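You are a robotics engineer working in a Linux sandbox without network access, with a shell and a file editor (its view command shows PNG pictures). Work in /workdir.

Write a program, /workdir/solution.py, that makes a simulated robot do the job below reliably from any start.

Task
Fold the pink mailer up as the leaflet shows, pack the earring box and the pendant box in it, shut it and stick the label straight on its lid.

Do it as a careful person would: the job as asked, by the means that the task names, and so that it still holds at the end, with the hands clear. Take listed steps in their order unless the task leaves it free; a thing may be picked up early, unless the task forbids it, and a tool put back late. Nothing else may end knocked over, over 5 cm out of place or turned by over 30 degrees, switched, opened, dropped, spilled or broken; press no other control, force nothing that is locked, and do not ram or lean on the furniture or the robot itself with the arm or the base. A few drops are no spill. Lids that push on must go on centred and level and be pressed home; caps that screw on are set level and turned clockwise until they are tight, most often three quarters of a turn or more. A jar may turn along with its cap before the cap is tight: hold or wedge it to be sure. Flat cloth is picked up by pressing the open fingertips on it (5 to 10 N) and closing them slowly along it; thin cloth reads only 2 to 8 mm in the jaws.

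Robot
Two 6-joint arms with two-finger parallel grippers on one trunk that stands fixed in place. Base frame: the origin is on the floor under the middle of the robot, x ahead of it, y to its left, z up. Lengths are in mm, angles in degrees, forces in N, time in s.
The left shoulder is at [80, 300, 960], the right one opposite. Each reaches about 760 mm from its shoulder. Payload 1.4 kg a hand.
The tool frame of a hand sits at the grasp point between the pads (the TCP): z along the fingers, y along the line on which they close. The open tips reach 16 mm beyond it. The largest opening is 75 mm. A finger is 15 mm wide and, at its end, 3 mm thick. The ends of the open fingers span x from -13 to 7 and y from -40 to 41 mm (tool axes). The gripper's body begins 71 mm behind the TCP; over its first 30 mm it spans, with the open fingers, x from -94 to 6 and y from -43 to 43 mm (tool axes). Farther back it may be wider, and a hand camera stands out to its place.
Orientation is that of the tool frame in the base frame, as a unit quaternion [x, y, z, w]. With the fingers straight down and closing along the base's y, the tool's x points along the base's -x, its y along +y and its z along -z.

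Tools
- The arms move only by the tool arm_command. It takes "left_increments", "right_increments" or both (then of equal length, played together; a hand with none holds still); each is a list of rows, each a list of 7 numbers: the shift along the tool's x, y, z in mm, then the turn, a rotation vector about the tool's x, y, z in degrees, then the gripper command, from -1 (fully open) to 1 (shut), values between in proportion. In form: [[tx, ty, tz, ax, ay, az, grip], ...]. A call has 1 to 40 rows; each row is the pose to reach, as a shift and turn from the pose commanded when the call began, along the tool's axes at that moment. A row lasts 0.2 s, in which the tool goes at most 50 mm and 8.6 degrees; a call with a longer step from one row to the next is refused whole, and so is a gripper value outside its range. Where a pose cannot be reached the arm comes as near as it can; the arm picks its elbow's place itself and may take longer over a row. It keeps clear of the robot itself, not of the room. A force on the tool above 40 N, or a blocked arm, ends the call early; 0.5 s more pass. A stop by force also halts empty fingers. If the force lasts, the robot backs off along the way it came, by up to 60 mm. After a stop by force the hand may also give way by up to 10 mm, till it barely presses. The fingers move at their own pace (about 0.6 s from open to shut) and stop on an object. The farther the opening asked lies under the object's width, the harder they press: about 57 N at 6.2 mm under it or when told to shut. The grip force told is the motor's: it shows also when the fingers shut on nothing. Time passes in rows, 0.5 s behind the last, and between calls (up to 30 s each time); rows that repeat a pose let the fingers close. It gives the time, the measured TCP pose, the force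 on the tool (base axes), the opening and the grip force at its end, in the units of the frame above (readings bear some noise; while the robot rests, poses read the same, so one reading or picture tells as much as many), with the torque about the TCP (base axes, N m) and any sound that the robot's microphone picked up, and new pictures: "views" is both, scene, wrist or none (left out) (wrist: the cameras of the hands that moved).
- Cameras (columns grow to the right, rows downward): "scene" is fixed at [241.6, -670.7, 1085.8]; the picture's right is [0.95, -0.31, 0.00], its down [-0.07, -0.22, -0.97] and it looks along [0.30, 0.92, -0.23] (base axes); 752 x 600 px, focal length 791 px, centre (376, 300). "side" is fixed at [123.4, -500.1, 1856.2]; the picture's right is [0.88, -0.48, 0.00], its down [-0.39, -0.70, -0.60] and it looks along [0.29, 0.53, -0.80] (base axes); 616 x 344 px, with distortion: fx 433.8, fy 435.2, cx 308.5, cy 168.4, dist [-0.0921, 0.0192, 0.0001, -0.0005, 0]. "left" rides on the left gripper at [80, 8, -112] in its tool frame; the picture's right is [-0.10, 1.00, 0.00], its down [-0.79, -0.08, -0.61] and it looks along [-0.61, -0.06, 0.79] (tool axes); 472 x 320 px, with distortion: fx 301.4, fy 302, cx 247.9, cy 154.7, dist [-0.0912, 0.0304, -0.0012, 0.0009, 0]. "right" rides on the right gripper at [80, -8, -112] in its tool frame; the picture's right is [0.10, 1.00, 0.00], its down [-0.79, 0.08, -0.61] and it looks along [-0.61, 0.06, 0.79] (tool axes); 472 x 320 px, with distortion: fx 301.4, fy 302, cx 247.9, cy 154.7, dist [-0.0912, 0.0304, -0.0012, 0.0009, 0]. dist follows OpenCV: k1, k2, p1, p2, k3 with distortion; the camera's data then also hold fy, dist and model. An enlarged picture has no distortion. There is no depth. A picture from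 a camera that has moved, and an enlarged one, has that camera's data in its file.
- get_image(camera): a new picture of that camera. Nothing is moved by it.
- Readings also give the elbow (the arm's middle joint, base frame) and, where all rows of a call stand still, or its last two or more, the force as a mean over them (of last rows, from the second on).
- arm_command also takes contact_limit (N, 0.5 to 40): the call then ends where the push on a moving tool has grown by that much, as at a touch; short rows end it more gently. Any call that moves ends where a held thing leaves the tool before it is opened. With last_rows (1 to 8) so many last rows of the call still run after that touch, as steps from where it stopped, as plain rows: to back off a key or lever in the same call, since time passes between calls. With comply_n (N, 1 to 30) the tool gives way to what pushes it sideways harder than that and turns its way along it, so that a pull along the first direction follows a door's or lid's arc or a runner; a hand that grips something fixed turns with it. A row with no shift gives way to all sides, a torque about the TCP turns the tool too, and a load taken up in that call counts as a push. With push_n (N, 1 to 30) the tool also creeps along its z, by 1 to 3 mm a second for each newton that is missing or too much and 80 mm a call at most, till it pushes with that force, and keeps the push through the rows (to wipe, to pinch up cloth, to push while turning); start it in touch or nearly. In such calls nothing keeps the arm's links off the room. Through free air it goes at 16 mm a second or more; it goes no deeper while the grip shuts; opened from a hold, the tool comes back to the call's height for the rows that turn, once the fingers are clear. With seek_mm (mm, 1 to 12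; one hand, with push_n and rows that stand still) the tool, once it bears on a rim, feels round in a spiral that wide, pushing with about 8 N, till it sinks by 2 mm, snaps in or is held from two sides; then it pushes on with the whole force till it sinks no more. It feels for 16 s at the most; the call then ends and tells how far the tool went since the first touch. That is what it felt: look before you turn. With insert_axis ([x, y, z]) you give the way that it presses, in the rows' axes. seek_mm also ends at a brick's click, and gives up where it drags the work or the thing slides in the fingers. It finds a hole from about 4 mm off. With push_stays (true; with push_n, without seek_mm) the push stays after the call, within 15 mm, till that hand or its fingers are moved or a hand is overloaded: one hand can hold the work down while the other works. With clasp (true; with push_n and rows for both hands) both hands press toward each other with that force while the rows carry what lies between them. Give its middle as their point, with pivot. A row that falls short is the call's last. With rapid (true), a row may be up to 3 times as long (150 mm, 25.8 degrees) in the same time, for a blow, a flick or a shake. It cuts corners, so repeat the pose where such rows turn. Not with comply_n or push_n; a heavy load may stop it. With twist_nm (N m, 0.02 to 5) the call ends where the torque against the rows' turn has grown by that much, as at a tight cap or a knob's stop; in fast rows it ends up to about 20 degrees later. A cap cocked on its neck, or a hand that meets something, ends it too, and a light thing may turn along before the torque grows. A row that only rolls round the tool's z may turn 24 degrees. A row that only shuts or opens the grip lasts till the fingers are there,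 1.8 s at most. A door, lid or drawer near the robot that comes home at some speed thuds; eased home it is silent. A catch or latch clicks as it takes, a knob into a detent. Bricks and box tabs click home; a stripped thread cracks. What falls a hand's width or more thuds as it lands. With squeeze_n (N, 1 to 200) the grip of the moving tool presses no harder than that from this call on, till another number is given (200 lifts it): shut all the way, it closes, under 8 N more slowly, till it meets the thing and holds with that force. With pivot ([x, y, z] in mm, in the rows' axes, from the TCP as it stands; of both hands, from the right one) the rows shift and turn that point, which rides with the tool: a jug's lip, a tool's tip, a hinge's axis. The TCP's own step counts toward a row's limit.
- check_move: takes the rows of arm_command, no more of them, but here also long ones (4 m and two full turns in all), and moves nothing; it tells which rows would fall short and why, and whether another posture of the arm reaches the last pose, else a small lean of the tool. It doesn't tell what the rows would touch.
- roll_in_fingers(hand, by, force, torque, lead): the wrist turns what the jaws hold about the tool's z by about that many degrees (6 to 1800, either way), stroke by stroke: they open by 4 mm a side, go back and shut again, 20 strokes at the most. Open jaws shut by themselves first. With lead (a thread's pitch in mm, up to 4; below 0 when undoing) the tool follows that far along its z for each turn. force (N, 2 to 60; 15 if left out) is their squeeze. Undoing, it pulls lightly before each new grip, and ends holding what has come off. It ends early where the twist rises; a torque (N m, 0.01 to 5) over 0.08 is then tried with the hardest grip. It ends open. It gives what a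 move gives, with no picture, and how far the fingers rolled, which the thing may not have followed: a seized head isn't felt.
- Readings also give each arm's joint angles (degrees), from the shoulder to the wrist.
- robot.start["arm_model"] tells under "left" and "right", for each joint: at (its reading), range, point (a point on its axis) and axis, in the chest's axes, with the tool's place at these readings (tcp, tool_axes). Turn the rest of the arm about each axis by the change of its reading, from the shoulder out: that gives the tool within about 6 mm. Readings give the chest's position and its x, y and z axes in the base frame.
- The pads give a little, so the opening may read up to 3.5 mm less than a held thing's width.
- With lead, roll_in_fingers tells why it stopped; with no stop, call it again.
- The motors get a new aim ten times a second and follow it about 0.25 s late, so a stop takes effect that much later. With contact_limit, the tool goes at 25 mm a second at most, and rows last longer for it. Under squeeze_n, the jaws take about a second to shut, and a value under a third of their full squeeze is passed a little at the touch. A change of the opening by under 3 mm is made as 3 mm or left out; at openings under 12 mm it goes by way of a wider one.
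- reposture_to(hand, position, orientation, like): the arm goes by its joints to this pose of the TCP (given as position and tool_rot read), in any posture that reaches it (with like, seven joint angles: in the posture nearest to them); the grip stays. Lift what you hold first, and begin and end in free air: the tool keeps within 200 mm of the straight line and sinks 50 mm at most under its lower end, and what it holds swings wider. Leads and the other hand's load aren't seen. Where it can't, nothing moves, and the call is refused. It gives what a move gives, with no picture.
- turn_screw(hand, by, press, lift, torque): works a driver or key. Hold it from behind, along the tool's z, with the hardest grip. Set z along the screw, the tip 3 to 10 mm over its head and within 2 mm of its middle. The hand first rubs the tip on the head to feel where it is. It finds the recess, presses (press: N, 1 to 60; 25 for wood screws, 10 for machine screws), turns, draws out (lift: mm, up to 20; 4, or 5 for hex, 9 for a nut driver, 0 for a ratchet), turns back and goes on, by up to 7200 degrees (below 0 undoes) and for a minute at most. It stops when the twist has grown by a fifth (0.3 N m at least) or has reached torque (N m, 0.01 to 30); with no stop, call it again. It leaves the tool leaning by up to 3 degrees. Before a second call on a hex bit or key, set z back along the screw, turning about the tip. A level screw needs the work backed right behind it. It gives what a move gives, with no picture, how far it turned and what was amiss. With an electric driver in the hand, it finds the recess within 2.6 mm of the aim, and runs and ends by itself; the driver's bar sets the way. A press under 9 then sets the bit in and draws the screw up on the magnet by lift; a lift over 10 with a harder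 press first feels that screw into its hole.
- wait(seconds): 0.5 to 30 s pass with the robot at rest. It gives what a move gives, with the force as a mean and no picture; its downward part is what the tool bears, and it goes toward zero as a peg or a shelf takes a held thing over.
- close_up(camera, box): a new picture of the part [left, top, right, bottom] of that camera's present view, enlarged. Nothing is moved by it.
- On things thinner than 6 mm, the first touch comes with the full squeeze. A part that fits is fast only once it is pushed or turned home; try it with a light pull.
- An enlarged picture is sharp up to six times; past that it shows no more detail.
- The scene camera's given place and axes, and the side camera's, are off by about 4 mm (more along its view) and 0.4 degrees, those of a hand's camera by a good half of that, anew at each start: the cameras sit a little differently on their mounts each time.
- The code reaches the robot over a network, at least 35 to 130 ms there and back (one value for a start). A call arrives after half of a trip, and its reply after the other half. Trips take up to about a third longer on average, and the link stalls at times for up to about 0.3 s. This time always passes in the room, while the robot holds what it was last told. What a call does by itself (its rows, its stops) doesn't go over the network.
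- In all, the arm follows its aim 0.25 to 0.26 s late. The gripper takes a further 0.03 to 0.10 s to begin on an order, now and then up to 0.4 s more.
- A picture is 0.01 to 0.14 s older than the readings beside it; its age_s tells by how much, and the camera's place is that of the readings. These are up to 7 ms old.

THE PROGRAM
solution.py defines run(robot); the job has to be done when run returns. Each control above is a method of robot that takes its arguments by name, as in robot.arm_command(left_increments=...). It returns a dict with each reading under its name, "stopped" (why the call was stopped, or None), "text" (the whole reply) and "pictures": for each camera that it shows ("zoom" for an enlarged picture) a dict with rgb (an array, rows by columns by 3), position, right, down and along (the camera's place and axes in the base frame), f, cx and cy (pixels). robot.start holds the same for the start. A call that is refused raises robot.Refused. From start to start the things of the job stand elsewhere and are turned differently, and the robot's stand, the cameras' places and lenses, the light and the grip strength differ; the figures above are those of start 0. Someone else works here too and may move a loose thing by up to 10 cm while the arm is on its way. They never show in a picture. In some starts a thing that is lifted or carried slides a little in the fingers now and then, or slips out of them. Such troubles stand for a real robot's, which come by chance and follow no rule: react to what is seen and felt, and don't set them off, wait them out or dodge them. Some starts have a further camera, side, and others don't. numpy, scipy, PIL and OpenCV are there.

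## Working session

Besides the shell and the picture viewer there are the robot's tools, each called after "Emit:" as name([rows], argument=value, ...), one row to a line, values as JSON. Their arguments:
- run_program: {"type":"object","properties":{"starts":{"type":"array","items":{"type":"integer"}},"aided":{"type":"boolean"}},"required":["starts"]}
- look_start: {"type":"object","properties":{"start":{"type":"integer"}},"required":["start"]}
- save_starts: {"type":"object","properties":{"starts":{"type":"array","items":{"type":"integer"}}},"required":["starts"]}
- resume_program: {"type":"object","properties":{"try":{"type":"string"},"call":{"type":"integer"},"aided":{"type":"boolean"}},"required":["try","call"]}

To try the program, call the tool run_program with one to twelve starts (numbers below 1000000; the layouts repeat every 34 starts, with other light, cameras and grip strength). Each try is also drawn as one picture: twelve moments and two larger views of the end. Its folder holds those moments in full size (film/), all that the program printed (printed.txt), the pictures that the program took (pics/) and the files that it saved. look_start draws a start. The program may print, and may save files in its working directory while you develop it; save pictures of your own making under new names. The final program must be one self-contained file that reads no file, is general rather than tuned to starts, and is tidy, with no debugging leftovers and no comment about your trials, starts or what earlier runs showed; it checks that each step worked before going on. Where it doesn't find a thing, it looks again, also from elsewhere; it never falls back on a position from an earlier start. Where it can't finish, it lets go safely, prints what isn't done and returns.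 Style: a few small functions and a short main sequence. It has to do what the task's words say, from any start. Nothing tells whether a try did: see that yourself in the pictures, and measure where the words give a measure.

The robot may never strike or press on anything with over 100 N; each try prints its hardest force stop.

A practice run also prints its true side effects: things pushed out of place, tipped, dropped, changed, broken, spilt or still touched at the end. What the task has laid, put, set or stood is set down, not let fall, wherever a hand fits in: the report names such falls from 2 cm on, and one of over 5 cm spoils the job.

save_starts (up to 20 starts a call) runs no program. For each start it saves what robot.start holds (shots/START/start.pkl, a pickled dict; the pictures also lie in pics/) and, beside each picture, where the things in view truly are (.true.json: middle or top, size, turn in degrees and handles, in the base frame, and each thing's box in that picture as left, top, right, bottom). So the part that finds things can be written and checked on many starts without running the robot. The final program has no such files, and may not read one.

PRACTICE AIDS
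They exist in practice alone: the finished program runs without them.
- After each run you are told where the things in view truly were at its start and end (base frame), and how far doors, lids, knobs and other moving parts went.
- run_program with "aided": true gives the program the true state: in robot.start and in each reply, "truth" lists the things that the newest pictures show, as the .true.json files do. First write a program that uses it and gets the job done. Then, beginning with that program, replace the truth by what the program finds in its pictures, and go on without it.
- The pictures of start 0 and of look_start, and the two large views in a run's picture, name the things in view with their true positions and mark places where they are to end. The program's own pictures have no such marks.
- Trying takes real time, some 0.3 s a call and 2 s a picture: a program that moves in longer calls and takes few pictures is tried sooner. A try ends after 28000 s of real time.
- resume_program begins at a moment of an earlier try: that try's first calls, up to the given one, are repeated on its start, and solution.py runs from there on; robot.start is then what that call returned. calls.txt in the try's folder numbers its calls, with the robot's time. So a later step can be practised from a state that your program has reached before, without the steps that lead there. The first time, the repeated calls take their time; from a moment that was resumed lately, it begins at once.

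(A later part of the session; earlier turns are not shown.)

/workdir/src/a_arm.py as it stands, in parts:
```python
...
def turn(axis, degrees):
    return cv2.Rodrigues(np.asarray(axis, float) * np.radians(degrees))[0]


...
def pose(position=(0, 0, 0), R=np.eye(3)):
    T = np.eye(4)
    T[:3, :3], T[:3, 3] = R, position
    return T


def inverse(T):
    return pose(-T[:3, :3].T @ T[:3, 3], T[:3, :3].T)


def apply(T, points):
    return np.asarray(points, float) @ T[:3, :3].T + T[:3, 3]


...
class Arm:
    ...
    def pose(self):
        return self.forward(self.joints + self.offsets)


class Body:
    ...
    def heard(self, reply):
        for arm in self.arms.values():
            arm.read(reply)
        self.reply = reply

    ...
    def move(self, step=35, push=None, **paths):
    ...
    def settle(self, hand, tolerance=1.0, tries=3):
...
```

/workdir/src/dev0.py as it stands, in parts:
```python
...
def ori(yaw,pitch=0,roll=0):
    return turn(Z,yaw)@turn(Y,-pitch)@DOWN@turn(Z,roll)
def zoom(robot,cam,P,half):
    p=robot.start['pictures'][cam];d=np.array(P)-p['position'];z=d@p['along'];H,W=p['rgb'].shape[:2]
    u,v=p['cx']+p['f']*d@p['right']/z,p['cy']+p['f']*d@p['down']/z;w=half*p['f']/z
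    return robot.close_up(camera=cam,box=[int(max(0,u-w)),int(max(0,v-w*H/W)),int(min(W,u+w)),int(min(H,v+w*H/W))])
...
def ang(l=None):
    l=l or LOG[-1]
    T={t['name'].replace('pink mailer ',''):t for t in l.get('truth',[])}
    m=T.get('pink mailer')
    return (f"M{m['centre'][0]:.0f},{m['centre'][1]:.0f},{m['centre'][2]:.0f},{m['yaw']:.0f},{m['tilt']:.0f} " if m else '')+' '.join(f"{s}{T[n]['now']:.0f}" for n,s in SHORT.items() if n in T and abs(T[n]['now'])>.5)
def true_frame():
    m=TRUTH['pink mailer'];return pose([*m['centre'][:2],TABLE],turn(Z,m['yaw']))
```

View /workdir/runs/015_start9/film.png

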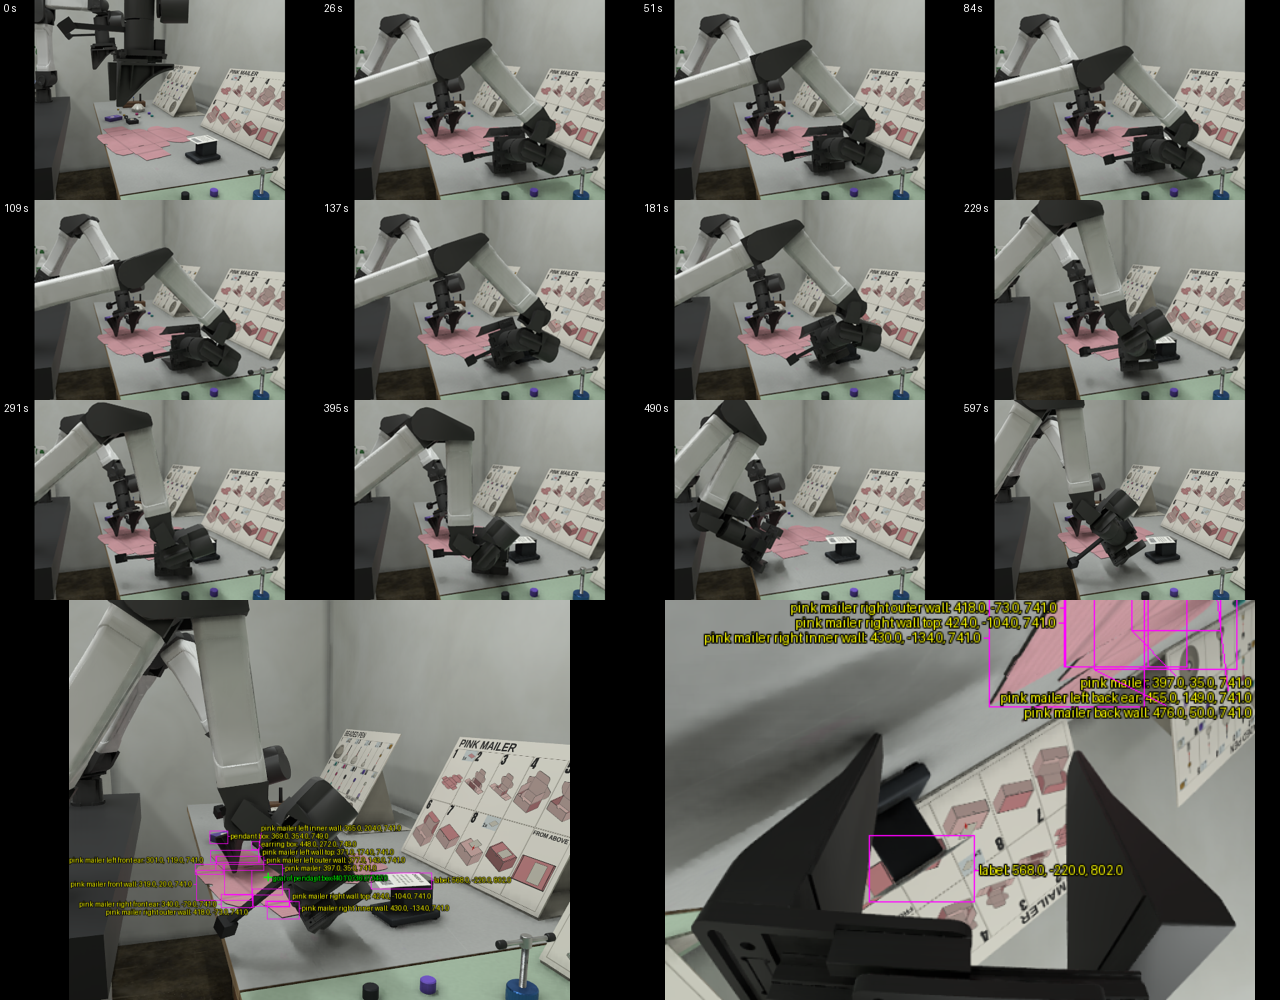

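View /workdir/start0/pics/000_scene.png

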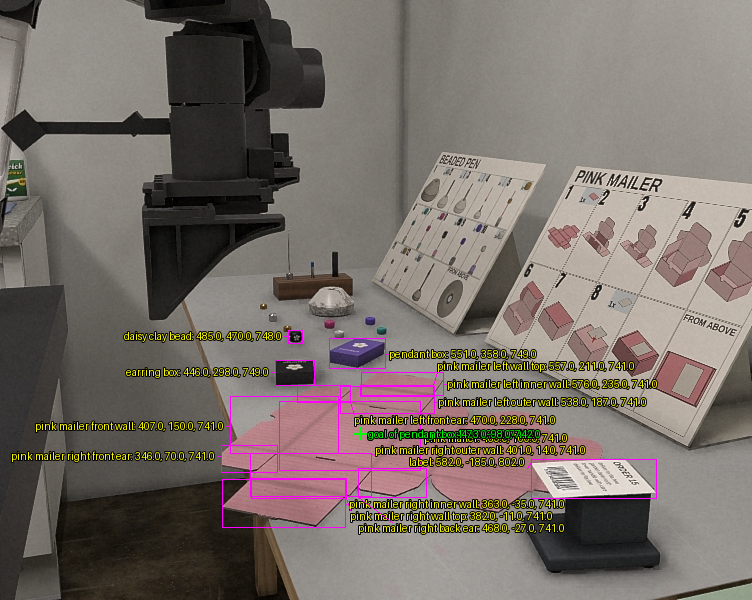

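View /workdir/start0/pics/000_side.png

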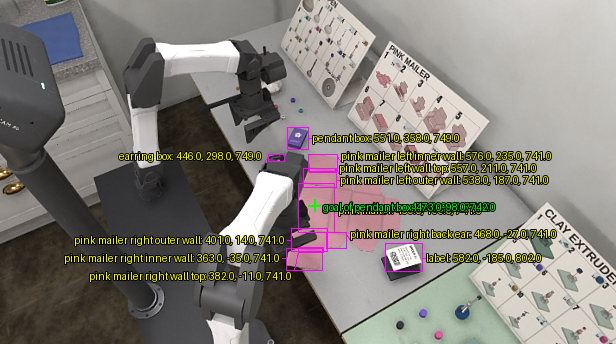

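```bash
cd /workdir && for r in 009 010 011 012 013 014; do echo "== $r"; sed -n '/^def main/,$p' runs/${r}_start9/solution.py | grep -n "ori(" | cut -c1-170; done; sed -n '/^def main/,$p' runs/014_start9/solution.py; cat dry.py last.sh; python -c "
import json
d=json.load(open('shots/9/pics/000_scene.true.json')) if __import__('os').path.exists('shots/9/pics/000_scene.true.json') else None
for t in (d if isinstance(d,list) else d.get('things',d))[:40]: print({k:v for k,v in t.items() if k!='box'})
" | cut -c1-330 | head -12
```

```text
== 009
7:    RL=ori(20,35,0)
8:    b.move(left=at([-65,0,80],RL),right=at([215,0,120],ori(170,30)))
11:    R=ori(165,66,90);tip=(1,-38.5*np.sign((R@Y)[2]),16)
18:    def arc(a): return at([80.8+50*np.cos(np.radians(a)),-15,1+50*np.sin(np.radians(a))],ori(165,66-a*.7,90),tip)
== 010
7:    RL=ori(20,35,0)
8:    b.move(left=at([-65,0,80],RL),right=at([215,0,120],ori(170,30)))
11:    R=ori(170,50,0);tip=(6.5,0,16)
25:    R=ori(170,62,90);tip=(1,0,16)
== 011
7:    RL=ori(20,35,0)
8:    b.move(left=at([-65,0,80],RL),right=at([215,0,120],ori(170,30)))
11:    R=ori(190,48,0);tip=(6.5,-26.5,16);tip2=(6.5,26.5,16);V=25
21:    R=ori(170,55,-80)
25:    def arc(a): return at([80.8+50*np.cos(np.radians(a)),-10,1+50*np.sin(np.radians(a))],ori(170,55-a*.3,-80),tip2)
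== 012
7:    RL=ori(20,35,0)
8:    b.move(left=at([-65,0,80],RL),right=at([215,0,120],ori(170,30)))
13:        R=ori(170,50,0);tip=(6.5,0,16);V=-20;A.opening=0
21:        R=ori(170,64,90);tip=(1,-38.5*np.sign((R@Y)[2]),16);A.opening=75
29:    def arc(a): return at([80.8+50*np.cos(np.radians(a)),-10,1+50*np.sin(np.radians(a))],ori(170,64-a*.4,90),tip)
== 013
7:    RL=ori(20,35,0);L.tip=(6.5,0,16)
8:    b.move(left=at([-65,0,80],RL),right=at([215,0,120],ori(170,30)))
14:        R=turn(X,4)@ori(168,50,0)
21:        R=ori(172,45,-35)
24:        R=ori(135,55,-40)
32:    def arc(a): return at([80.8+50*np.cos(np.radians(a)),15,1+50*np.sin(np.radians(a))],ori(135,55,-40),tip)
== 014
7:    RL=ori(20,35,0);L.tip=(6.5,0,16)
8:    b.move(left=at([-65,0,80],RL),right=at([215,0,120],ori(170,30)))
14:        R=turn(X,-4)@ori(184,47,3)
23:        R=turn(turn(Z,-50)@X,-6)@ori(130,55,0);p=[168,-16,12]
28:        R=ori(170,60,80);A.tip=tip=tip2=(1,0,16)
36:    def arc(a): return at([80.8+50*np.cos(np.radians(a)),-15,1+50*np.sin(np.radians(a))],ori(170,60,80),tip)
def main(robot):
    b=Body(robot);A=b.arms['right'];L=b.arms['left']
    A.offsets=np.array([0.62,0.19,-0.3,0.36,1.87,-2.42]);L.offsets=np.array([1.22,-1.65,2.79,-3.69,1.26,-0.47])
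    M=true_frame();I=inverse(M);Rm=M[:3,:3]
    def at(p,R,tip=(1,0,16)): return M@pose(np.array(p)-R@tip,R)
    L.opening=A.opening=0
    RL=ori(20,35,0);L.tip=(6.5,0,16)
    b.move(left=at([-65,0,80],RL),right=at([215,0,120],ori(170,30)))
    b.move(left=at([-65,0,10],RL));b.move(left=at([-65,0,2],RL),step=3,push=-Z*14)
    robot.get_image(camera='right');robot.get_image(camera='side')
    def show(*a): print(*a,apply(I@A.pose,tip),apply(I@A.pose,tip2),A.force@Rm,ang())
    for k in range(2):
        A.opening=50;A.tip=tip=(6.5,-26.5,16);tip2=(6.5,26.5,16);V=25
        R=turn(X,-4)@ori(184,47,3)
        b.move(right=at([210,V,50],R,tip));b.move(right=at([210,V,8],R,tip));b.settle('right')
        for u,w,x,z in [(210,0,0,2),(202,0,6,2),(202,0,8,0),(199,18,8,1)]:
            b.move(right=at([u,V,w],R,tip),step=3,push=Rm@[-x,0,-z]);show()
        R=turn(X,15)@R
        b.move(right=at([199,V,17],R,tip),step=2,push=Rm@[-8,0,-1]);show('tilt')
        R=turn(Z,-40)@R
        b.move(right=at([199,V,17],R,tip),step=2,push=Rm@[-8,0,-1]);show('swung')
        p=apply(I@A.pose,tip2);A.tip=tip2
        R=turn(turn(Z,-50)@X,-6)@ori(130,55,0);p=[168,-16,12]
        b.move(right=at(p,R,tip2),step=4);show('off')
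        R=turn(Z,45)@R
        b.move(right=at(p,R,tip2),step=4);show('both')
        A.opening=0;b.move(right=at(p,R,tip2),step=4)
        R=ori(170,60,80);A.tip=tip=tip2=(1,0,16)
        b.move(right=at([170,0,8],R,tip2),step=4);show('rolled')
        b.move(right=at([128,-15,5],R,tip2),step=6);show('in')
        if TRUTH['right outer wall']['now']>2: break
        b.move(right=at([212,V,50],R,tip))
    else: return
    zoom(robot,'scene',apply(M,[100,0,40]),120)
    tip=tip2
    def arc(a): return at([80.8+50*np.cos(np.radians(a)),-15,1+50*np.sin(np.radians(a))],ori(170,60,80),tip)
    a0=5
    for a in (40,70,100,130):
        b.move(right=[arc(x) for x in np.linspace(a0,a,8)],step=8)
        print('a',a,apply(I@A.pose,tip)-apply(I@arc(a),tip),A.force@Rm,ang())
        if a==100: zoom(robot,'scene',apply(M,[100,0,40]),120)
        b.move(right=[arc(x) for x in np.linspace(a,a0,8)],step=10);print('   back',ang())
        if a==40:
            b.move(right=at([225,-15,8],R,tip2),step=8);A.opening=0;tip=(6.5,0,16);b.move(right=at([225,-15,5],R,tip),step=3);print('   free',ang())
        else: b.move(right=at([225,-15,5],R,tip),step=8);print('   free',ang())
        for t in (10,): b.heard(robot.wait(seconds=t));print('   ',ang())
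    zoom(robot,'scene',apply(M,[100,0,40]),120)
import pickle,sys,numpy as np
src=open('solution.py').read().replace("pickle.dump(LOG,open('log.pkl','wb'))","pass");G={};exec(compile(src,'solution.py','exec'),G)
import json
class Fake:
    Refused=RuntimeError
    def __init__(s,n):
        s.start=pickle.load(open(f'shots/{n}/start.pkl','rb'));s.start['truth']=sum([json.load(open(f'shots/{n}/pics/000_{c}.true.json'))['things'] for c in('scene','left','right','side')],[])
        s.start['truth']+=[dict(name='pink mailer '+n,now=5) for n in ('right outer wall','right inner wall')]
        s.arms={h:G['Arm'](h,s.start) for h in('left','right')};s.r=dict(s.start)
    def arm_command(s,**kw):
        for h,a in s.arms.items():
            T0=a.forward(a.joints)
            for r in kw.get(h+'_increments',[]):
                a.joints,m=a.solve(T0@G['pose'](r[:3],G['turn'](r[3:6],1)),a.joints)
            s.r[h+'_joint angles']=list(np.insert(a.joints,2,0))
        return dict(s.r)
    def __getattr__(s,n): return lambda **k:dict(s.r)
G['Arm'].give=lambda *a:0;G['FRICTION_LAG']*=0
G['run'](Fake(sys.argv[1]))
R=$(ls -d /workdir/runs/* | tail -1); date +%T; echo $R; head -c -1900 $R/printed.txt
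{'name': 'pink mailer', 'centre': [398.0, 17.0, 741.0], 'size': [161.0, 102.0, 2.0], 'yaw': -76.0, 'tilt': 0, 'foot_top_z': [740.0, 742.0]}
{'name': 'earring box', 'centre': [448.0, 272.0, 749.0], 'size': [50.0, 50.0, 18.0], 'yaw': 8.0, 'tilt': 0, 'foot_top_z': [740.0, 758.0]}
{'name': 'pink mailer inside', 'top': [402.0, 18.0, 742.0], 'size': [122.0, 76.0], 'yaw': -76.0}
{'name': 'pendant box', 'centre': [369.0, 354.0, 749.0], 'size': [48.0, 75.0, 18.0], 'yaw': 118.0, 'tilt': 0, 'foot_top_z': [740.0, 758.0]}
{'name': 'label', 'centre': [578.0, -217.0, 802.0], 'size': [60.0, 80.0, 0.0], 'yaw': -81.0, 'tilt': 0, 'foot_top_z': [802.0, 803.0]}
{'name': 'black clay slug', 'centre': [435.0, -420.0, 747.0], 'size': [19.0, 19.0, 15.0], 'yaw': -90.0, 'tilt': 0, 'foot_top_z': [740.0, 755.0]}
{'name': 'white clay slug', 'centre': [435.0, -485.0, 747.0], 'size': [19.0, 19.0, 15.0], 'yaw': -90.0, 'tilt': 0, 'foot_top_z': [740.0, 755.0]}
{'name': 'pink mailer left inner wall', 'centre': [355.0, 183.0, 741.0], 'handles': [[350.0, 204.0, 741.0]], 'moves': 'turns', 'axis': [0.97, 0.25, 0.0], 'pivot': [362.0, 156.0, 741.0], 'now': -0.0, 'shut_open': [90.0, 0.0]}
{'name': 'pink mailer left front ear', 'centre': [297.0, 95.0, 741.0], 'handles': [[296.0, 112.0, 741.0]], 'moves': 'turns', 'axis': [0.97, 0.25, 0.0], 'pivot': [300.0, 73.0, 741.0], 'now': -0.0, 'shut_open': [90.0, 0.0]}
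{'name': 'pink mailer left wall top', 'centre': [363.0, 154.0, 741.0], 'moves': 'turns', 'axis': [0.97, 0.25, 0.0], 'pivot': [363.0, 151.0, 741.0], 'now': -0.0, 'shut_open': [90.0, 0.0]}
{'name': 'pink mailer left outer wall', 'centre': [370.0, 124.0, 741.0], 'moves': 'turns', 'axis': [0.97, 0.25, 0.0], 'pivot': [378.0, 95.0, 741.0], 'now': -0.0, 'shut_open': [90.0, 0.0]}
{'name': 'purple clay slug', 'centre': [505.0, -425.0, 747.0], 'size': [19.0, 19.0, 15.0], 'yaw': -90.0, 'tilt': 0, 'foot_top_z': [740.0, 755.0]}
```

```bash
cd /workdir && cat > e5.py <<'EOF'
def main(robot):
    b=Body(robot);A=b.arms['right'];L=b.arms['left']
    A.offsets=np.array([0.62,0.19,-0.3,0.36,1.87,-2.42]);L.offsets=np.array([1.22,-1.65,2.79,-3.69,1.26,-0.47])
    M=true_frame();I=inverse(M);Rm=M[:3,:3]
    def at(p,R,tip=(1,0,16)): return M@pose(np.array(p)-R@tip,R)
    L.opening=A.opening=0
    RL=ori(20,35,0);L.tip=(6.5,0,16)
    b.move(left=at([-65,0,80],RL),right=at([215,0,120],ori(170,30)))
    b.move(left=at([-65,0,10],RL));b.move(left=at([-65,0,2],RL),step=3,push=-Z*14)
    robot.get_image(camera='right');robot.get_image(camera='side')
    A.tip=tip=(6.5,0,16)
    def show(*a): print(*a,apply(I@A.pose,tip).round(),ang())
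    def cs(a): return np.array([np.cos(np.radians(a)),0,np.sin(np.radians(a))])
    for hinge,r,V in [(141.2,60.3,-22),(78.4,47.1,-76)]:
        M=true_frame();I=inverse(M);Rm=M[:3,:3]
        R=ori(170,50,0);e=hinge+r;H=np.array([hinge,V,0])
        b.move(right=at([e+9,V,100],R,tip));b.move(right=at([e+9,V,8],R,tip));b.settle('right')
        for u,w,x,z in [(e+9,0,0,2),(e,0,6,2),(e,0,7,0)]:
            b.move(right=at([u,V,w],R,tip),step=3,push=Rm@[-x,0,-z])
        for a in (15,30,45,60):
            b.move(right=at(H+r*cs(a),ori(170,50-a/4,0),tip),step=4,push=Rm@(-6*cs(a)));show(a)
        R=ori(170,35,0)
        b.move(right=at(H+(r+12)*cs(60),R,tip),step=6);show('free')
        b.heard(robot.wait(seconds=15));show('15s')
        for a in (90,120,150):
            R=ori(170,45,0)
            b.move(right=[at(H+(r+20)*cs(8),R,tip),at(H+(r-22)*cs(4),R,tip)])
            b.move(right=[at(H+(r-10)*cs(x),ori(170,45-x/5,0),tip) for x in np.linspace(10,a-10,8)],step=8,push=Rm@cs(a+90)*3);show(a,A.force@Rm)
            b.move(right=[at(H+(r-10)*cs(x),ori(170,45-x/5,0),tip) for x in np.linspace(a-10,10,8)],step=10);show('free')
        zoom(robot,'scene',apply(M,[100,0,40]),120)
        b.heard(robot.wait(seconds=30));show('30s')
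        b.move(right=at([e+9,V,100],R,tip))
EOF
cat src/a_arm.py src/dev0.py e5.py > solution.py; python dry.py 9 2>&1 | grep -i -E "unreach|Error" | head
```

```text
(no output)
```

Emit:
run_program(starts=[9], aided=true)

```text
start 9: the program ran to its end; ended at 199 s after 55 calls; force stops 0; side effects: mailer is still touched; picture: runs/016_start9/film.png
truly, at the start (base frame, mm): pink mailer middle [398.0, 17.0, 741.0], turned -76.0 degrees; earring box middle [448.0, 272.0, 749.0], turned 8.0 degrees; pink mailer inside top [402.0, 18.0, 742.0], turned -76.0 degrees; pendant box middle [369.0, 354.0, 749.0], turned 118.0 degrees; label middle [578.0, -217.0, 802.0], turned -81.0 degrees; black clay slug middle [435.0, -420.0, 747.0], turned -90.0 degrees; white clay slug middle [435.0, -485.0, 747.0], turned -90.0 degrees; pink mailer left inner wall middle [355.0, 183.0, 741.0], turned to -0.0 degrees (shut 90.0, open 0.0); pink mailer left front ear middle [297.0, 95.0, 741.0], turned to -0.0 degrees (shut 90.0, open 0.0); pink mailer left wall top middle [363.0, 154.0, 741.0], turned to -0.0 degrees (shut 90.0, open 0.0); pink mailer left outer wall middle [370.0, 124.0, 741.0], turned to -0.0 degrees (shut 90.0, open 0.0); purple clay slug middle [505.0, -425.0, 747.0], turned -90.0 degrees; pink clay slug middle [505.0, -490.0, 747.0], turned -90.0 degrees; pink mailer left back ear middle [449.0, 134.0, 741.0], turned to 0.0 degrees (shut 90.0, open 0.0); pink mailer front wall middle [321.0, -3.0, 741.0], turned to 0.0 degrees (shut 90.0, open 0.0); daisy clay bead middle [435.0, 370.0, 748.0], turned -90.0 degrees
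truly, at the end (base frame, mm): pink mailer middle [399.0, 16.0, 741.0], turned -77.0 degrees; earring box middle [448.0, 272.0, 749.0], turned 8.0 degrees; pink mailer inside top [403.0, 16.0, 742.0], turned -77.0 degrees; pendant box middle [369.0, 354.0, 749.0], turned 118.0 degrees; label middle [578.0, -217.0, 802.0], turned -81.0 degrees; pink mailer left outer wall middle [375.0, 123.0, 741.0], turned to 0.0 degrees (shut 90.0, open 0.0); pink mailer left wall top middle [368.0, 153.0, 741.0], turned to -0.0 degrees (shut 90.0, open 0.0); pink mailer left front ear middle [301.0, 96.0, 741.0], turned to 0.1 degrees (shut 90.0, open 0.0); pink mailer left back ear middle [453.0, 131.0, 741.0], turned to 0.1 degrees (shut 90.0, open 0.0); pink mailer left inner wall middle [361.0, 183.0, 741.0], turned to -0.0 degrees (shut 90.0, open 0.0); pink mailer front wall middle [322.0, -2.0, 741.0], turned to 0.0 degrees (shut 90.0, open 0.0); pink mailer right front ear middle [341.0, -82.0, 763.0], turned to 79.0 degrees (shut 90.0, open 0.0); pink mailer back wall middle [477.0, 33.0, 741.0], turned to 0.0 degrees (shut 90.0, open 0.0); pink mailer right inner wall middle [437.0, -151.0, 746.0], turned to 12.4 degrees (shut 90.0, open 0.0); pink mailer right wall top middle [431.0, -122.0, 741.0], turned to -1.3 degrees (shut 90.0, open 0.0); pink mailer right outer wall middle [424.0, -92.0, 741.0], turned to 0.1 degrees (shut 90.0, open 0.0)
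truly, parts that move: pink mailer left inner wall turns from 90 (shut) to 0 (open) degrees: -0 at the start, -0 to -0 on the way, -0 at the end; pink mailer left front ear turns from 90 (shut) to 0 (open) degrees: -0 at the start, -0 to 0.1 on the way, 0.1 at the end; pink mailer left wall top turns from 90 (shut) to 0 (open) degrees: -0 at the start, -0 to -0 on the way, -0 at the end; pink mailer left outer wall turns from 90 (shut) to 0 (open) degrees: -0 at the start, -0 to -0 on the way, 0 at the end; pink mailer left back ear turns from 90 (shut) to 0 (open) degrees: 0 at the start, 0 to 0.1 on the way, 0.1 at the end; pink mailer front wall turns from 90 (shut) to 0 (open) degrees: 0 at the start, 0 to 1.4 on the way, 0 at the end; pink mailer right inner wall turns from 90 (shut) to 0 (open) degrees: -0 at the start, -0 to 42.1 on the way, 12.4 at the end; pink mailer back wall turns from 90 (shut) to 0 (open) degrees: -0 at the start, -0 to -0 on the way, 0 at the end
15 [199. -25.  13.] M398,17,741,-76,0 rT6 rI6
30 [194. -25.  25.] M398,17,741,-76,0 rT12 rI13
45 [186. -24.  38.] M398,17,741,-76,0 rT14 rI27
60 [177. -24.  46.] M398,17,741,-76,0 rT12 rI42
free [178. -25.  61.] M398,17,741,-76,0 rT-1 rI16
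15s [178. -24.  63.] M398,17,741,-76,0 rT-1 rI16
90 [ 0.7 -0.5 -2.4] [133. -27.  49.] M399,17,741,-76,0 rT-2 rI12
free [193. -25.   6.] M399,17,741,-76,0 rT-3 rI8
120 [ 0.95 -4.19  0.8 ] [111. -28.  45.] M399,17,741,-76,0 rT-2 rI12
free [191. -23.   8.] M399,17,741,-76,0 rT-2 rI10
150 [ 1.58 -5.29  1.8 ] [ 98. -33.  27.] M399,16,741,-76,0 rT-2 rI12
free [192. -23.   7.] M399,16,741,-76,0 rT-2 rI10
30s [192. -20.   7.] M400,16,741,-76,0 rT-2 rI10
15 [124. -83.   8.] M398,16,741,-77,0 rFE9 rT-1 rI12
30 [120. -83.  19.] M398,16,741,-77,0 rFE23 rT-1 rI12
45 [115. -83.  28.] M398,16,741,-77,0 rFE36 rT-1 rI12
60 [110. -84.  34.] M398,16,741,-77,0 rFE46 rT-1 rI12
free [110. -78.  49.] M398,16,741,-77,0 rFE19 rT-1 rI12
15s [109. -77.  51.] M398,16,741,-77,0 rFE19 rT-1 rI12
90 [ 1.12 -5.02  1.7 ] [ 68. -76.  40.] M399,16,741,-77,0 rFE111 rT-1 rI12
free [117. -79.   3.] M399,16,741,-77,0 rFE56 rT-1 rI12
120 [ 1.24 -4.53  1.  ] [ 54. -79.  34.] M399,16,741,-77,0 rFE129 rT-1 rI12
free [118. -82.   2.] M399,16,741,-77,0 rFE67 rT-1 rI12
150 [ 2.5  -3.61  1.6 ] [ 45. -82.  19.] M399,16,741,-77,0 rFE154 rT-1 rI12
free [116. -80.   5.] M399,16,741,-77,0 rFE79 rT-1 rI12
30s [116. -82.   4.] M399,16,741,-77,0 rFE79 rT-1 rI12
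```

```bash
cd /workdir && cat > e6.py <<'EOF'
def main(robot):
    b=Body(robot);A=b.arms['right'];L=b.arms['left']
    A.offsets=np.array([0.62,0.19,-0.3,0.36,1.87,-2.42]);L.offsets=np.array([1.22,-1.65,2.79,-3.69,1.26,-0.47])
    M=true_frame();I=inverse(M);Rm=M[:3,:3]
    def at(p,R,tip=(1,0,16)): return M@pose(np.array(p)-R@tip,R)
    L.opening=A.opening=0
    RL=ori(20,35,0);L.tip=(6.5,0,16)
    b.move(left=at([-65,0,80],RL),right=at([215,0,120],ori(170,30)))
    b.move(left=at([-65,0,10],RL));b.move(left=at([-65,0,2],RL),step=3,push=-Z*14)
    robot.get_image(camera='right');robot.get_image(camera='side');robot.get_image(camera='scene')
    A.tip=tip=(6.5,0,16)
    def show(*a): print(*a,apply(I@A.pose,tip).round(),ang())
    def cs(a): return np.array([np.cos(np.radians(a)),0,np.sin(np.radians(a))])
    for hinge,r,V in [(78.4,47.1,-72)]:
        M=true_frame();I=inverse(M);Rm=M[:3,:3]
        R=ori(170,50,0);e=hinge+r;H=np.array([hinge,V,0])
        b.move(right=at([e+9,V,100],R,tip));b.move(right=at([e+9,V,8],R,tip));b.settle('right')
        for u,w,x,z in [(e+9,0,0,2),(e,0,6,2),(e,0,7,0)]:
            b.move(right=at([u,V,w],R,tip),step=3,push=Rm@[-x,0,-z])
        for a in (15,30,45,60,80):
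            b.move(right=at(H+r*cs(a),ori(170,50-a/4,0),tip),step=4,push=Rm@(-6*cs(a)));show(a)
        R=ori(170,35,0)
        b.move(right=at(H+(r+12)*cs(70),R,tip),step=6);show('free')
        for a,t in ((90,0),(90,0),(90,30),(90,60),(160,0),(180,0),(180,20)):
            R=ori(170,45,0)
            b.move(right=[at(H+(r+20)*cs(8),R,tip),at(H+(r-10)*cs(4),R,tip)])
            b.move(right=[at(H+(r-10)*cs(x),ori(170,45-x/5,0),tip) for x in np.linspace(10,a-10,8)],step=8,push=Rm@cs(a+90)*3);show(a,t)
            if a==180:
                b.move(right=at(H+[-30,0,3],ori(170,10),tip),step=4,push=-Z*8);show('flat')
                if t: b.move(right=at(H+[-8,0,3],ori(170,10),tip),step=4,push=-Z*15);show('flat')
            for k in range(t//20): b.heard(robot.wait(seconds=20))
            if t: show('held')
            b.move(right=[at(H+(r-10)*cs(x),ori(170,45-x/5,0),tip) for x in np.linspace(a-10,10,8)],step=10);show('   free')
        b.move(right=at([e+9,V,100],R,tip));show()
        zoom(robot,'scene',apply(M,[100,-50,20]),80)
EOF
cat src/a_arm.py src/dev0.py e6.py > solution.py; python dry.py 9 2>&1 | grep -i -E "unreach|Error" | head
```

```text
(no output)
```

Emit:
run_program(starts=[9], aided=true)

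```text
start 9: the program ran to its end; ended at 197 s after 51 calls; force stops 0; side effects: mailer is still touched; picture: runs/017_start9/film.png
truly, at the start (base frame, mm): pink mailer middle [398.0, 17.0, 741.0], turned -76.0 degrees; earring box middle [448.0, 272.0, 749.0], turned 8.0 degrees; pink mailer inside top [402.0, 18.0, 742.0], turned -76.0 degrees; pendant box middle [369.0, 354.0, 749.0], turned 118.0 degrees; label middle [578.0, -217.0, 802.0], turned -81.0 degrees; black clay slug middle [435.0, -420.0, 747.0], turned -90.0 degrees; white clay slug middle [435.0, -485.0, 747.0], turned -90.0 degrees; pink mailer left inner wall middle [355.0, 183.0, 741.0], turned to -0.0 degrees (shut 90.0, open 0.0); pink mailer left front ear middle [297.0, 95.0, 741.0], turned to -0.0 degrees (shut 90.0, open 0.0); pink mailer left wall top middle [363.0, 154.0, 741.0], turned to -0.0 degrees (shut 90.0, open 0.0); pink mailer left outer wall middle [370.0, 124.0, 741.0], turned to -0.0 degrees (shut 90.0, open 0.0); purple clay slug middle [505.0, -425.0, 747.0], turned -90.0 degrees; pink clay slug middle [505.0, -490.0, 747.0], turned -90.0 degrees; pink mailer left back ear middle [449.0, 134.0, 741.0], turned to 0.0 degrees (shut 90.0, open 0.0); pink mailer front wall middle [321.0, -3.0, 741.0], turned to 0.0 degrees (shut 90.0, open 0.0); daisy clay bead middle [435.0, 370.0, 748.0], turned -90.0 degrees
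truly, at the end (base frame, mm): pink mailer middle [400.0, 15.0, 741.0], turned -77.0 degrees; earring box middle [448.0, 272.0, 749.0], turned 8.0 degrees; pink mailer inside top [404.0, 16.0, 742.0], turned -77.0 degrees; pendant box middle [369.0, 354.0, 749.0], turned 118.0 degrees; label middle [578.0, -217.0, 802.0], turned -81.0 degrees; pink mailer left outer wall middle [374.0, 122.0, 741.0], turned to 0.0 degrees (shut 90.0, open 0.0); pink mailer left wall top middle [367.0, 152.0, 741.0], turned to -0.0 degrees (shut 90.0, open 0.0); pink mailer left front ear middle [300.0, 94.0, 741.0], turned to 0.1 degrees (shut 90.0, open 0.0); pink mailer left back ear middle [453.0, 131.0, 741.0], turned to 0.1 degrees (shut 90.0, open 0.0); pink mailer left inner wall middle [360.0, 182.0, 741.0], turned to -0.0 degrees (shut 90.0, open 0.0); pink mailer front wall middle [322.0, -4.0, 741.0], turned to 0.0 degrees (shut 90.0, open 0.0); pink mailer right front ear middle [341.0, -75.0, 763.0], turned to 103.8 degrees (shut 90.0, open 0.0); pink mailer back wall middle [478.0, 33.0, 741.0], turned to 0.0 degrees (shut 90.0, open 0.0); pink mailer right wall top middle [433.0, -123.0, 741.0], turned to -0.0 degrees (shut 90.0, open 0.0); pink mailer right outer wall middle [425.0, -92.0, 741.0], turned to 0.0 degrees (shut 90.0, open 0.0); pink mailer right inner wall middle [440.0, -152.0, 741.0], turned to -0.0 degrees (shut 90.0, open 0.0)
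truly, parts that move: pink mailer left inner wall turns from 90 (shut) to 0 (open) degrees: -0 at the start, -0 to -0 on the way, -0 at the end; pink mailer left front ear turns from 90 (shut) to 0 (open) degrees: -0 at the start, -0 to 0.1 on the way, 0.1 at the end; pink mailer left wall top turns from 90 (shut) to 0 (open) degrees: -0 at the start, -0 to -0 on the way, -0 at the end; pink mailer left outer wall turns from 90 (shut) to 0 (open) degrees: -0 at the start, -0 to 0.1 on the way, 0 at the end; pink mailer left back ear turns from 90 (shut) to 0 (open) degrees: 0 at the start, 0 to 0.1 on the way, 0.1 at the end; pink mailer front wall turns from 90 (shut) to 0 (open) degrees: 0 at the start, 0 to 0.3 on the way, 0 at the end; pink mailer right inner wall turns from 90 (shut) to 0 (open) degrees: -0 at the start, -0 to -0 on the way, -0 at the end; pink mailer back wall turns from 90 (shut) to 0 (open) degrees: -0 at the start, -0 to -0 on the way, 0 at the end
15 [123. -77.  11.] M398,17,741,-76,0 rFE12
30 [120. -78.  19.] M398,17,741,-76,0 rFE24
45 [113. -78.  30.] M397,17,741,-76,0 rFE40
60 [109. -77.  36.] M397,17,741,-76,0 rFE48
80 [102. -78.  40.] M397,17,741,-76,0 rFE59
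free [100. -75.  54.] M397,17,741,-76,0 rFE27
90 0 [ 71. -72.  39.] M398,17,741,-76,0 rFE112
   free [117. -76.   4.] M398,17,741,-76,0 rFE56
90 0 [ 72. -76.  36.] M398,17,741,-76,0 rFE113
   free [118. -75.   5.] M398,17,741,-76,0 rFE59
90 30 [ 69. -72.  41.] M398,17,741,-76,0 rFE111
held [ 70. -72.  40.] M398,16,741,-76,0 rFE110
   free [116. -77.   2.] M398,16,741,-76,0 rFE64
90 60 [ 69. -73.  39.] M398,16,741,-76,0 rFE112
held [ 69. -73.  39.] M399,15,741,-77,0 rFE113
   free [117. -76.   4.] M399,15,741,-77,0 rFE66
160 0 [ 44. -78.  14.] M399,15,741,-77,0 rFE161
   free [118. -74.   4.] M399,15,741,-77,0 rFE83
180 0 [ 48. -80.   5.] M399,15,741,-77,0 rFE172
flat [ 51. -79.   4.] M399,15,741,-77,0 rFE172
   free [117. -77.   5.] M399,15,741,-77,0 rFE96
180 20 [ 46. -80.   5.] M399,15,741,-77,0 rFE172
flat [ 49. -78.   5.] M399,15,741,-77,0 rFE172
flat [ 51. -78.   4.] M399,15,741,-77,0 rFE172
held [ 51. -78.   4.] M400,15,741,-77,0 rFE172
   free [118. -76.   4.] M400,15,741,-77,0 rFE104
[134. -76.  98.] M400,15,741,-77,0 rFE104
```

```bash
cd /workdir && cat > lay.py <<'EOF'
import json,glob,numpy as np,cv2
half=[(0,-108),(100,-107),(125.5,-92),(125.5,-52),(201.5,-46),(201.5,46),(125.5,52),(125.5,92),(100,107),(72.5,110),(122.6,154.5),(122.6,187.5),(73,204),(68.8,243),(49,263),(0,263)]
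out=np.array(half+[(-a,b) for a,b in half[::-1]])
def things(s):
    T={}
    for f in glob.glob(f'shots/{s}/pics/*.true.json'):
        for t in json.load(open(f))['things']: T[t['name']]=t
    return T
if __name__=='__main__':
  tiles=[];names=set()
  for s in range(34):
    T=things(s);names|=set(T)
    im=np.full((200,270,3),255,np.uint8);k=0.22
    P=lambda p:np.int32(np.round(np.c_[135-np.atleast_2d(p)[:,1]*k,195-np.atleast_2d(p)[:,0]*k]))
    def R(y): y=np.radians(y);return np.array([[np.cos(y),np.sin(y)],[-np.sin(y),np.cos(y)]])
    m=T['pink mailer'];cv2.fillPoly(im,[P(out@R(m['yaw'])+m['centre'][:2])],(190,170,250))
    for n,t in T.items():
        if 'mailer' in n or 'size' not in t: continue
        c=np.array([[-1,-1],[1,-1],[1,1],[-1,1]])*np.array(t['size'][:2])/2
        cv2.fillPoly(im,[P(c@R(t['yaw'])+t['centre'][:2])],(0,0,255) if n=='label' else (200,0,120) if 'box' in n else (0,0,0))
    d=T.get('daisy clay bead')
    if d: cv2.line(im,tuple(P([d['centre'][0]-145,600])[0]),tuple(P([d['centre'][0]-145,-600])[0]),(0,150,0))
    for y in(300,-300): cv2.circle(im,tuple(P([60,y])[0]),5,(0,0,0))
    cv2.drawMarker(im,tuple(P([420,0])[0]),(255,0,0),0,8)
    cv2.putText(im,str(s),(3,14),0,.5,(0,0,0));cv2.rectangle(im,(0,0),(269,199),(128,128,128));tiles.append(im)
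    print(s,m['centre'][:2],m['yaw'],'edge',d and d['centre'][0]-145,'bead y',d and d['centre'][1],'label',T['label']['centre'][:2],T['label']['yaw'])
  tiles+=[tiles[0]*0]*2
  cv2.imwrite('v/lay.png',np.vstack([np.hstack(tiles[i:i+6]) for i in range(0,36,6)]))
  print([n for n in names if 'mailer' not in n])
EOF
python lay.py
```

```text
0 [469.0, 100.0] -128.0 edge 340.0 bead y 470.0 label [582.0, -185.0] -103.0
1 [444.0, -70.0] -95.0 edge None bead y None label [622.0, -351.0] -125.0
2 [392.0, -14.0] -72.0 edge 240.0 bead y 270.0 label [527.0, -309.0] -105.0
3 [428.0, -49.0] 23.0 edge None bead y None label [373.0, -309.0] -104.0
4 [448.0, 54.0] -114.0 edge None bead y None label [626.0, -235.0] -111.0
5 [402.0, 154.0] -75.0 edge None bead y None label [558.0, -187.0] -103.0
6 [308.0, -19.0] -110.0 edge None bead y None label [444.0, -318.0] -65.0
7 [464.0, -86.0] 37.0 edge None bead y None label [545.0, -273.0] -64.0
8 [508.0, 132.0] -155.0 edge 240.0 bead y 470.0 label [323.0, -62.0] -106.0
9 [398.0, 17.0] -76.0 edge 290.0 bead y 370.0 label [578.0, -217.0] -81.0
10 [488.0, -50.0] 144.0 edge None bead y None label [454.0, -340.0] -111.0
11 [320.0, 170.0] -108.0 edge None bead y None label [464.0, -223.0] -109.0
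12 [510.0, -37.0] 47.0 edge None bead y None label [596.0, -252.0] -85.0
13 [394.0, -25.0] -111.0 edge 240.0 bead y 370.0 label [367.0, -281.0] -91.0
14 [488.0, -34.0] -51.0 edge None bead y None label [584.0, -318.0] -128.0
15 [452.0, 169.0] -106.0 edge 240.0 bead y 420.0 label [505.0, -232.0] -98.0
16 [325.0, -59.0] -91.0 edge None bead y None label [462.0, -241.0] -122.0
17 [463.0, -6.0] -114.0 edge None bead y None label [552.0, -367.0] -62.0
18 [473.0, 115.0] -93.0 edge None bead y None label [506.0, -230.0] -72.0
19 [355.0, -110.0] -64.0 edge 240.0 bead y 270.0 label [557.0, -379.0] -116.0
20 [470.0, -91.0] -108.0 edge 340.0 bead y 270.0 label [522.0, -400.0] -92.0
21 [347.0, 28.0] -65.0 edge None bead y None label [499.0, -162.0] -113.0
22 [457.0, 38.0] -114.0 edge None bead y None label [646.0, -229.0] -114.0
23 [297.0, -32.0] -77.0 edge None bead y None label [532.0, -274.0] -51.0
24 [486.0, -43.0] 42.0 edge 190.0 bead y 320.0 label [465.0, -301.0] -50.0
25 [483.0, 71.0] -99.0 edge 340.0 bead y 370.0 label [470.0, -285.0] -112.0
26 [485.0, -81.0] -76.0 edge None bead y None label [456.0, -356.0] -87.0
27 [403.0, 132.0] -57.0 edge None bead y None label [577.0, -230.0] -109.0
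28 [392.0, -101.0] -83.0 edge 240.0 bead y 270.0 label [464.0, -368.0] -80.0
29 [480.0, 143.0] -84.0 edge 390.0 bead y 420.0 label [713.0, -234.0] -120.0
30 [523.0, -67.0] 62.0 edge None bead y None label [315.0, -288.0] -97.0
31 [380.0, 211.0] -128.0 edge None bead y None label [553.0, -107.0] -121.0
32 [452.0, 23.0] -75.0 edge 290.0 bead y 420.0 label [621.0, -153.0] -105.0
33 [355.0, -1.0] -83.0 edge None bead y None label [467.0, -319.0] -57.0
['pendant box', 'white clay bead', 'pen barrel', 'label', 'earring box', 'black clay slug', 'purple clay slug', 'brass spacer bead', 'pink clay bead', 'teal clay bead', 'daisy clay bead', 'pen finial', 'marble pen holder', 'label stand', 'white clay slug', 'ink refill', 'pink clay slug', 'pen parts block']
```

View /workdir/v/lay.png

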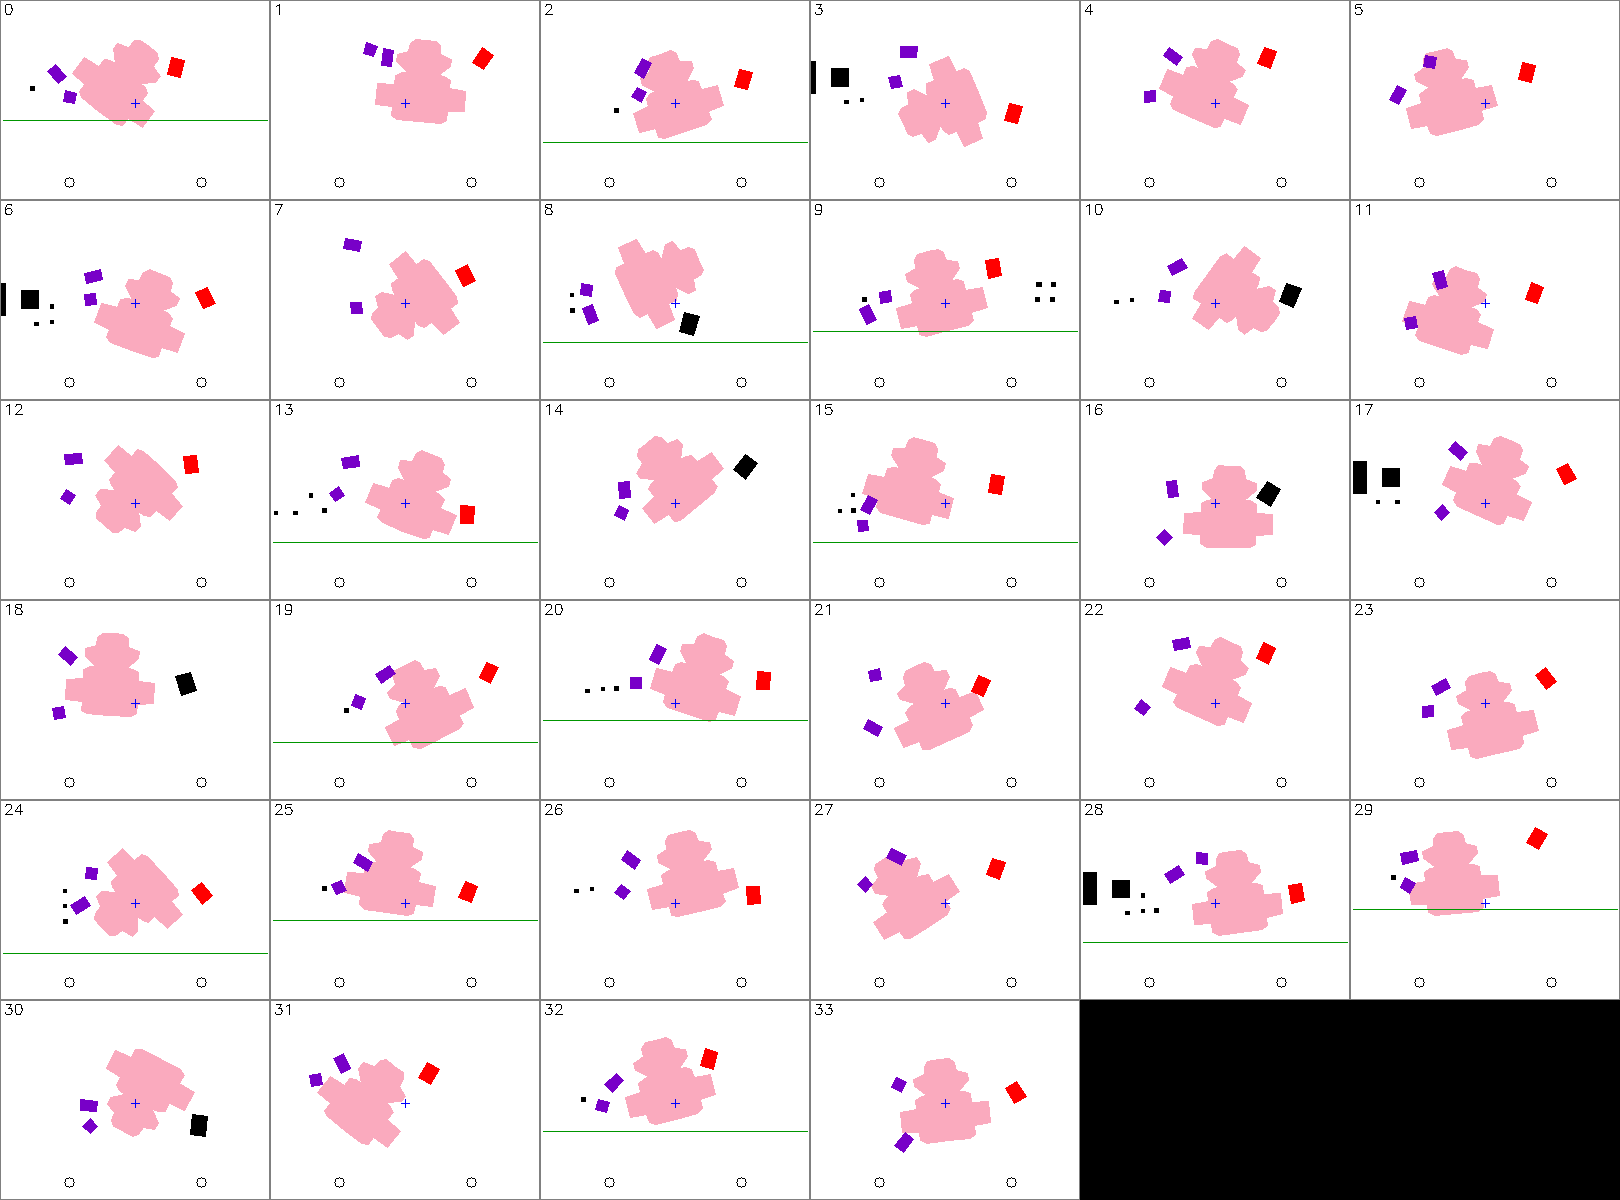

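```bash
cd /workdir && cat > e7.py <<'EOF'
def main(robot):
    b=Body(robot);A=b.arms['right'];L=b.arms['left']
    A.offsets=np.array([0.62,0.19,-0.3,0.36,1.87,-2.42]);L.offsets=np.array([1.22,-1.65,2.79,-3.69,1.26,-0.47])
    M=true_frame();I=inverse(M);Rm=M[:3,:3]
    def at(p,R,tip=(1,0,16)): return M@pose(np.array(p)-R@tip,R)
    L.opening=A.opening=0
    RL=ori(20,35,0);L.tip=(6.5,0,16)
    b.move(left=at([-65,-20,80],RL),right=at([215,-20,120],ori(90,30)))
    b.move(left=at([-65,-20,10],RL));b.move(left=at([-65,-20,2],RL),step=3,push=-Z*14)
    robot.get_image(camera='right');robot.get_image(camera='side');robot.get_image(camera='scene')
    def st(): return '%.0f,%.1f[%.0f]'%(*apply(I@A.pose,tip)[::2],sum(TRUTH.get('right '+n,{'now':0})['now'] for n in('outer wall','wall top','inner wall')))
    V=-20
    for h,pi,ti,op in [(90,40,8,75),(90,40,20,75),(90,40,35,75),(90,20,8,75),(90,40,0,0),(90,40,-15,0),(90,40,20,0),(0,25,0,0),(45,30,0,0),(135,45,0,0),(170,40,0,0),(170,28,0,0)]:
      out=[]
      for F in (7,4):
        M=true_frame();I=inverse(M);Rm=M[:3,:3]
        R=turn(Y,ti)@ori(h,pi,0);A.opening=op;A.tip=tip=np.array((6.5,-op/2,16))
        b.move(right=at([214,V,30],R,tip));b.move(right=at([214,V,8],R,tip))
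        for u,w,x,z in [(214,0,0,2),(202,0,F,2),(202,0,F,0),(200,15,F,1)]:
            b.move(right=at([u,V,w],R,tip),step=3,push=Rm@[-x,0,-z])
            if z!=2: out.append(st())
        b.heard(robot.wait(seconds=3));out.append(st()+' |')
        b.move(right=at([212,V,14],R,tip),step=8)
        b.move(right=[at([212,V,20],R,tip),at([185,V,20],R,tip),at([185,V,-2],R,tip),at([185,V,30],R,tip)])
      print(h,pi,ti,op,*out)
    print(ang())
EOF
cat src/a_arm.py src/dev0.py e7.py > solution.py; python dry.py 9 2>&1 | grep -i -E "unreach|Error" | head
```

```text
(no output)
```

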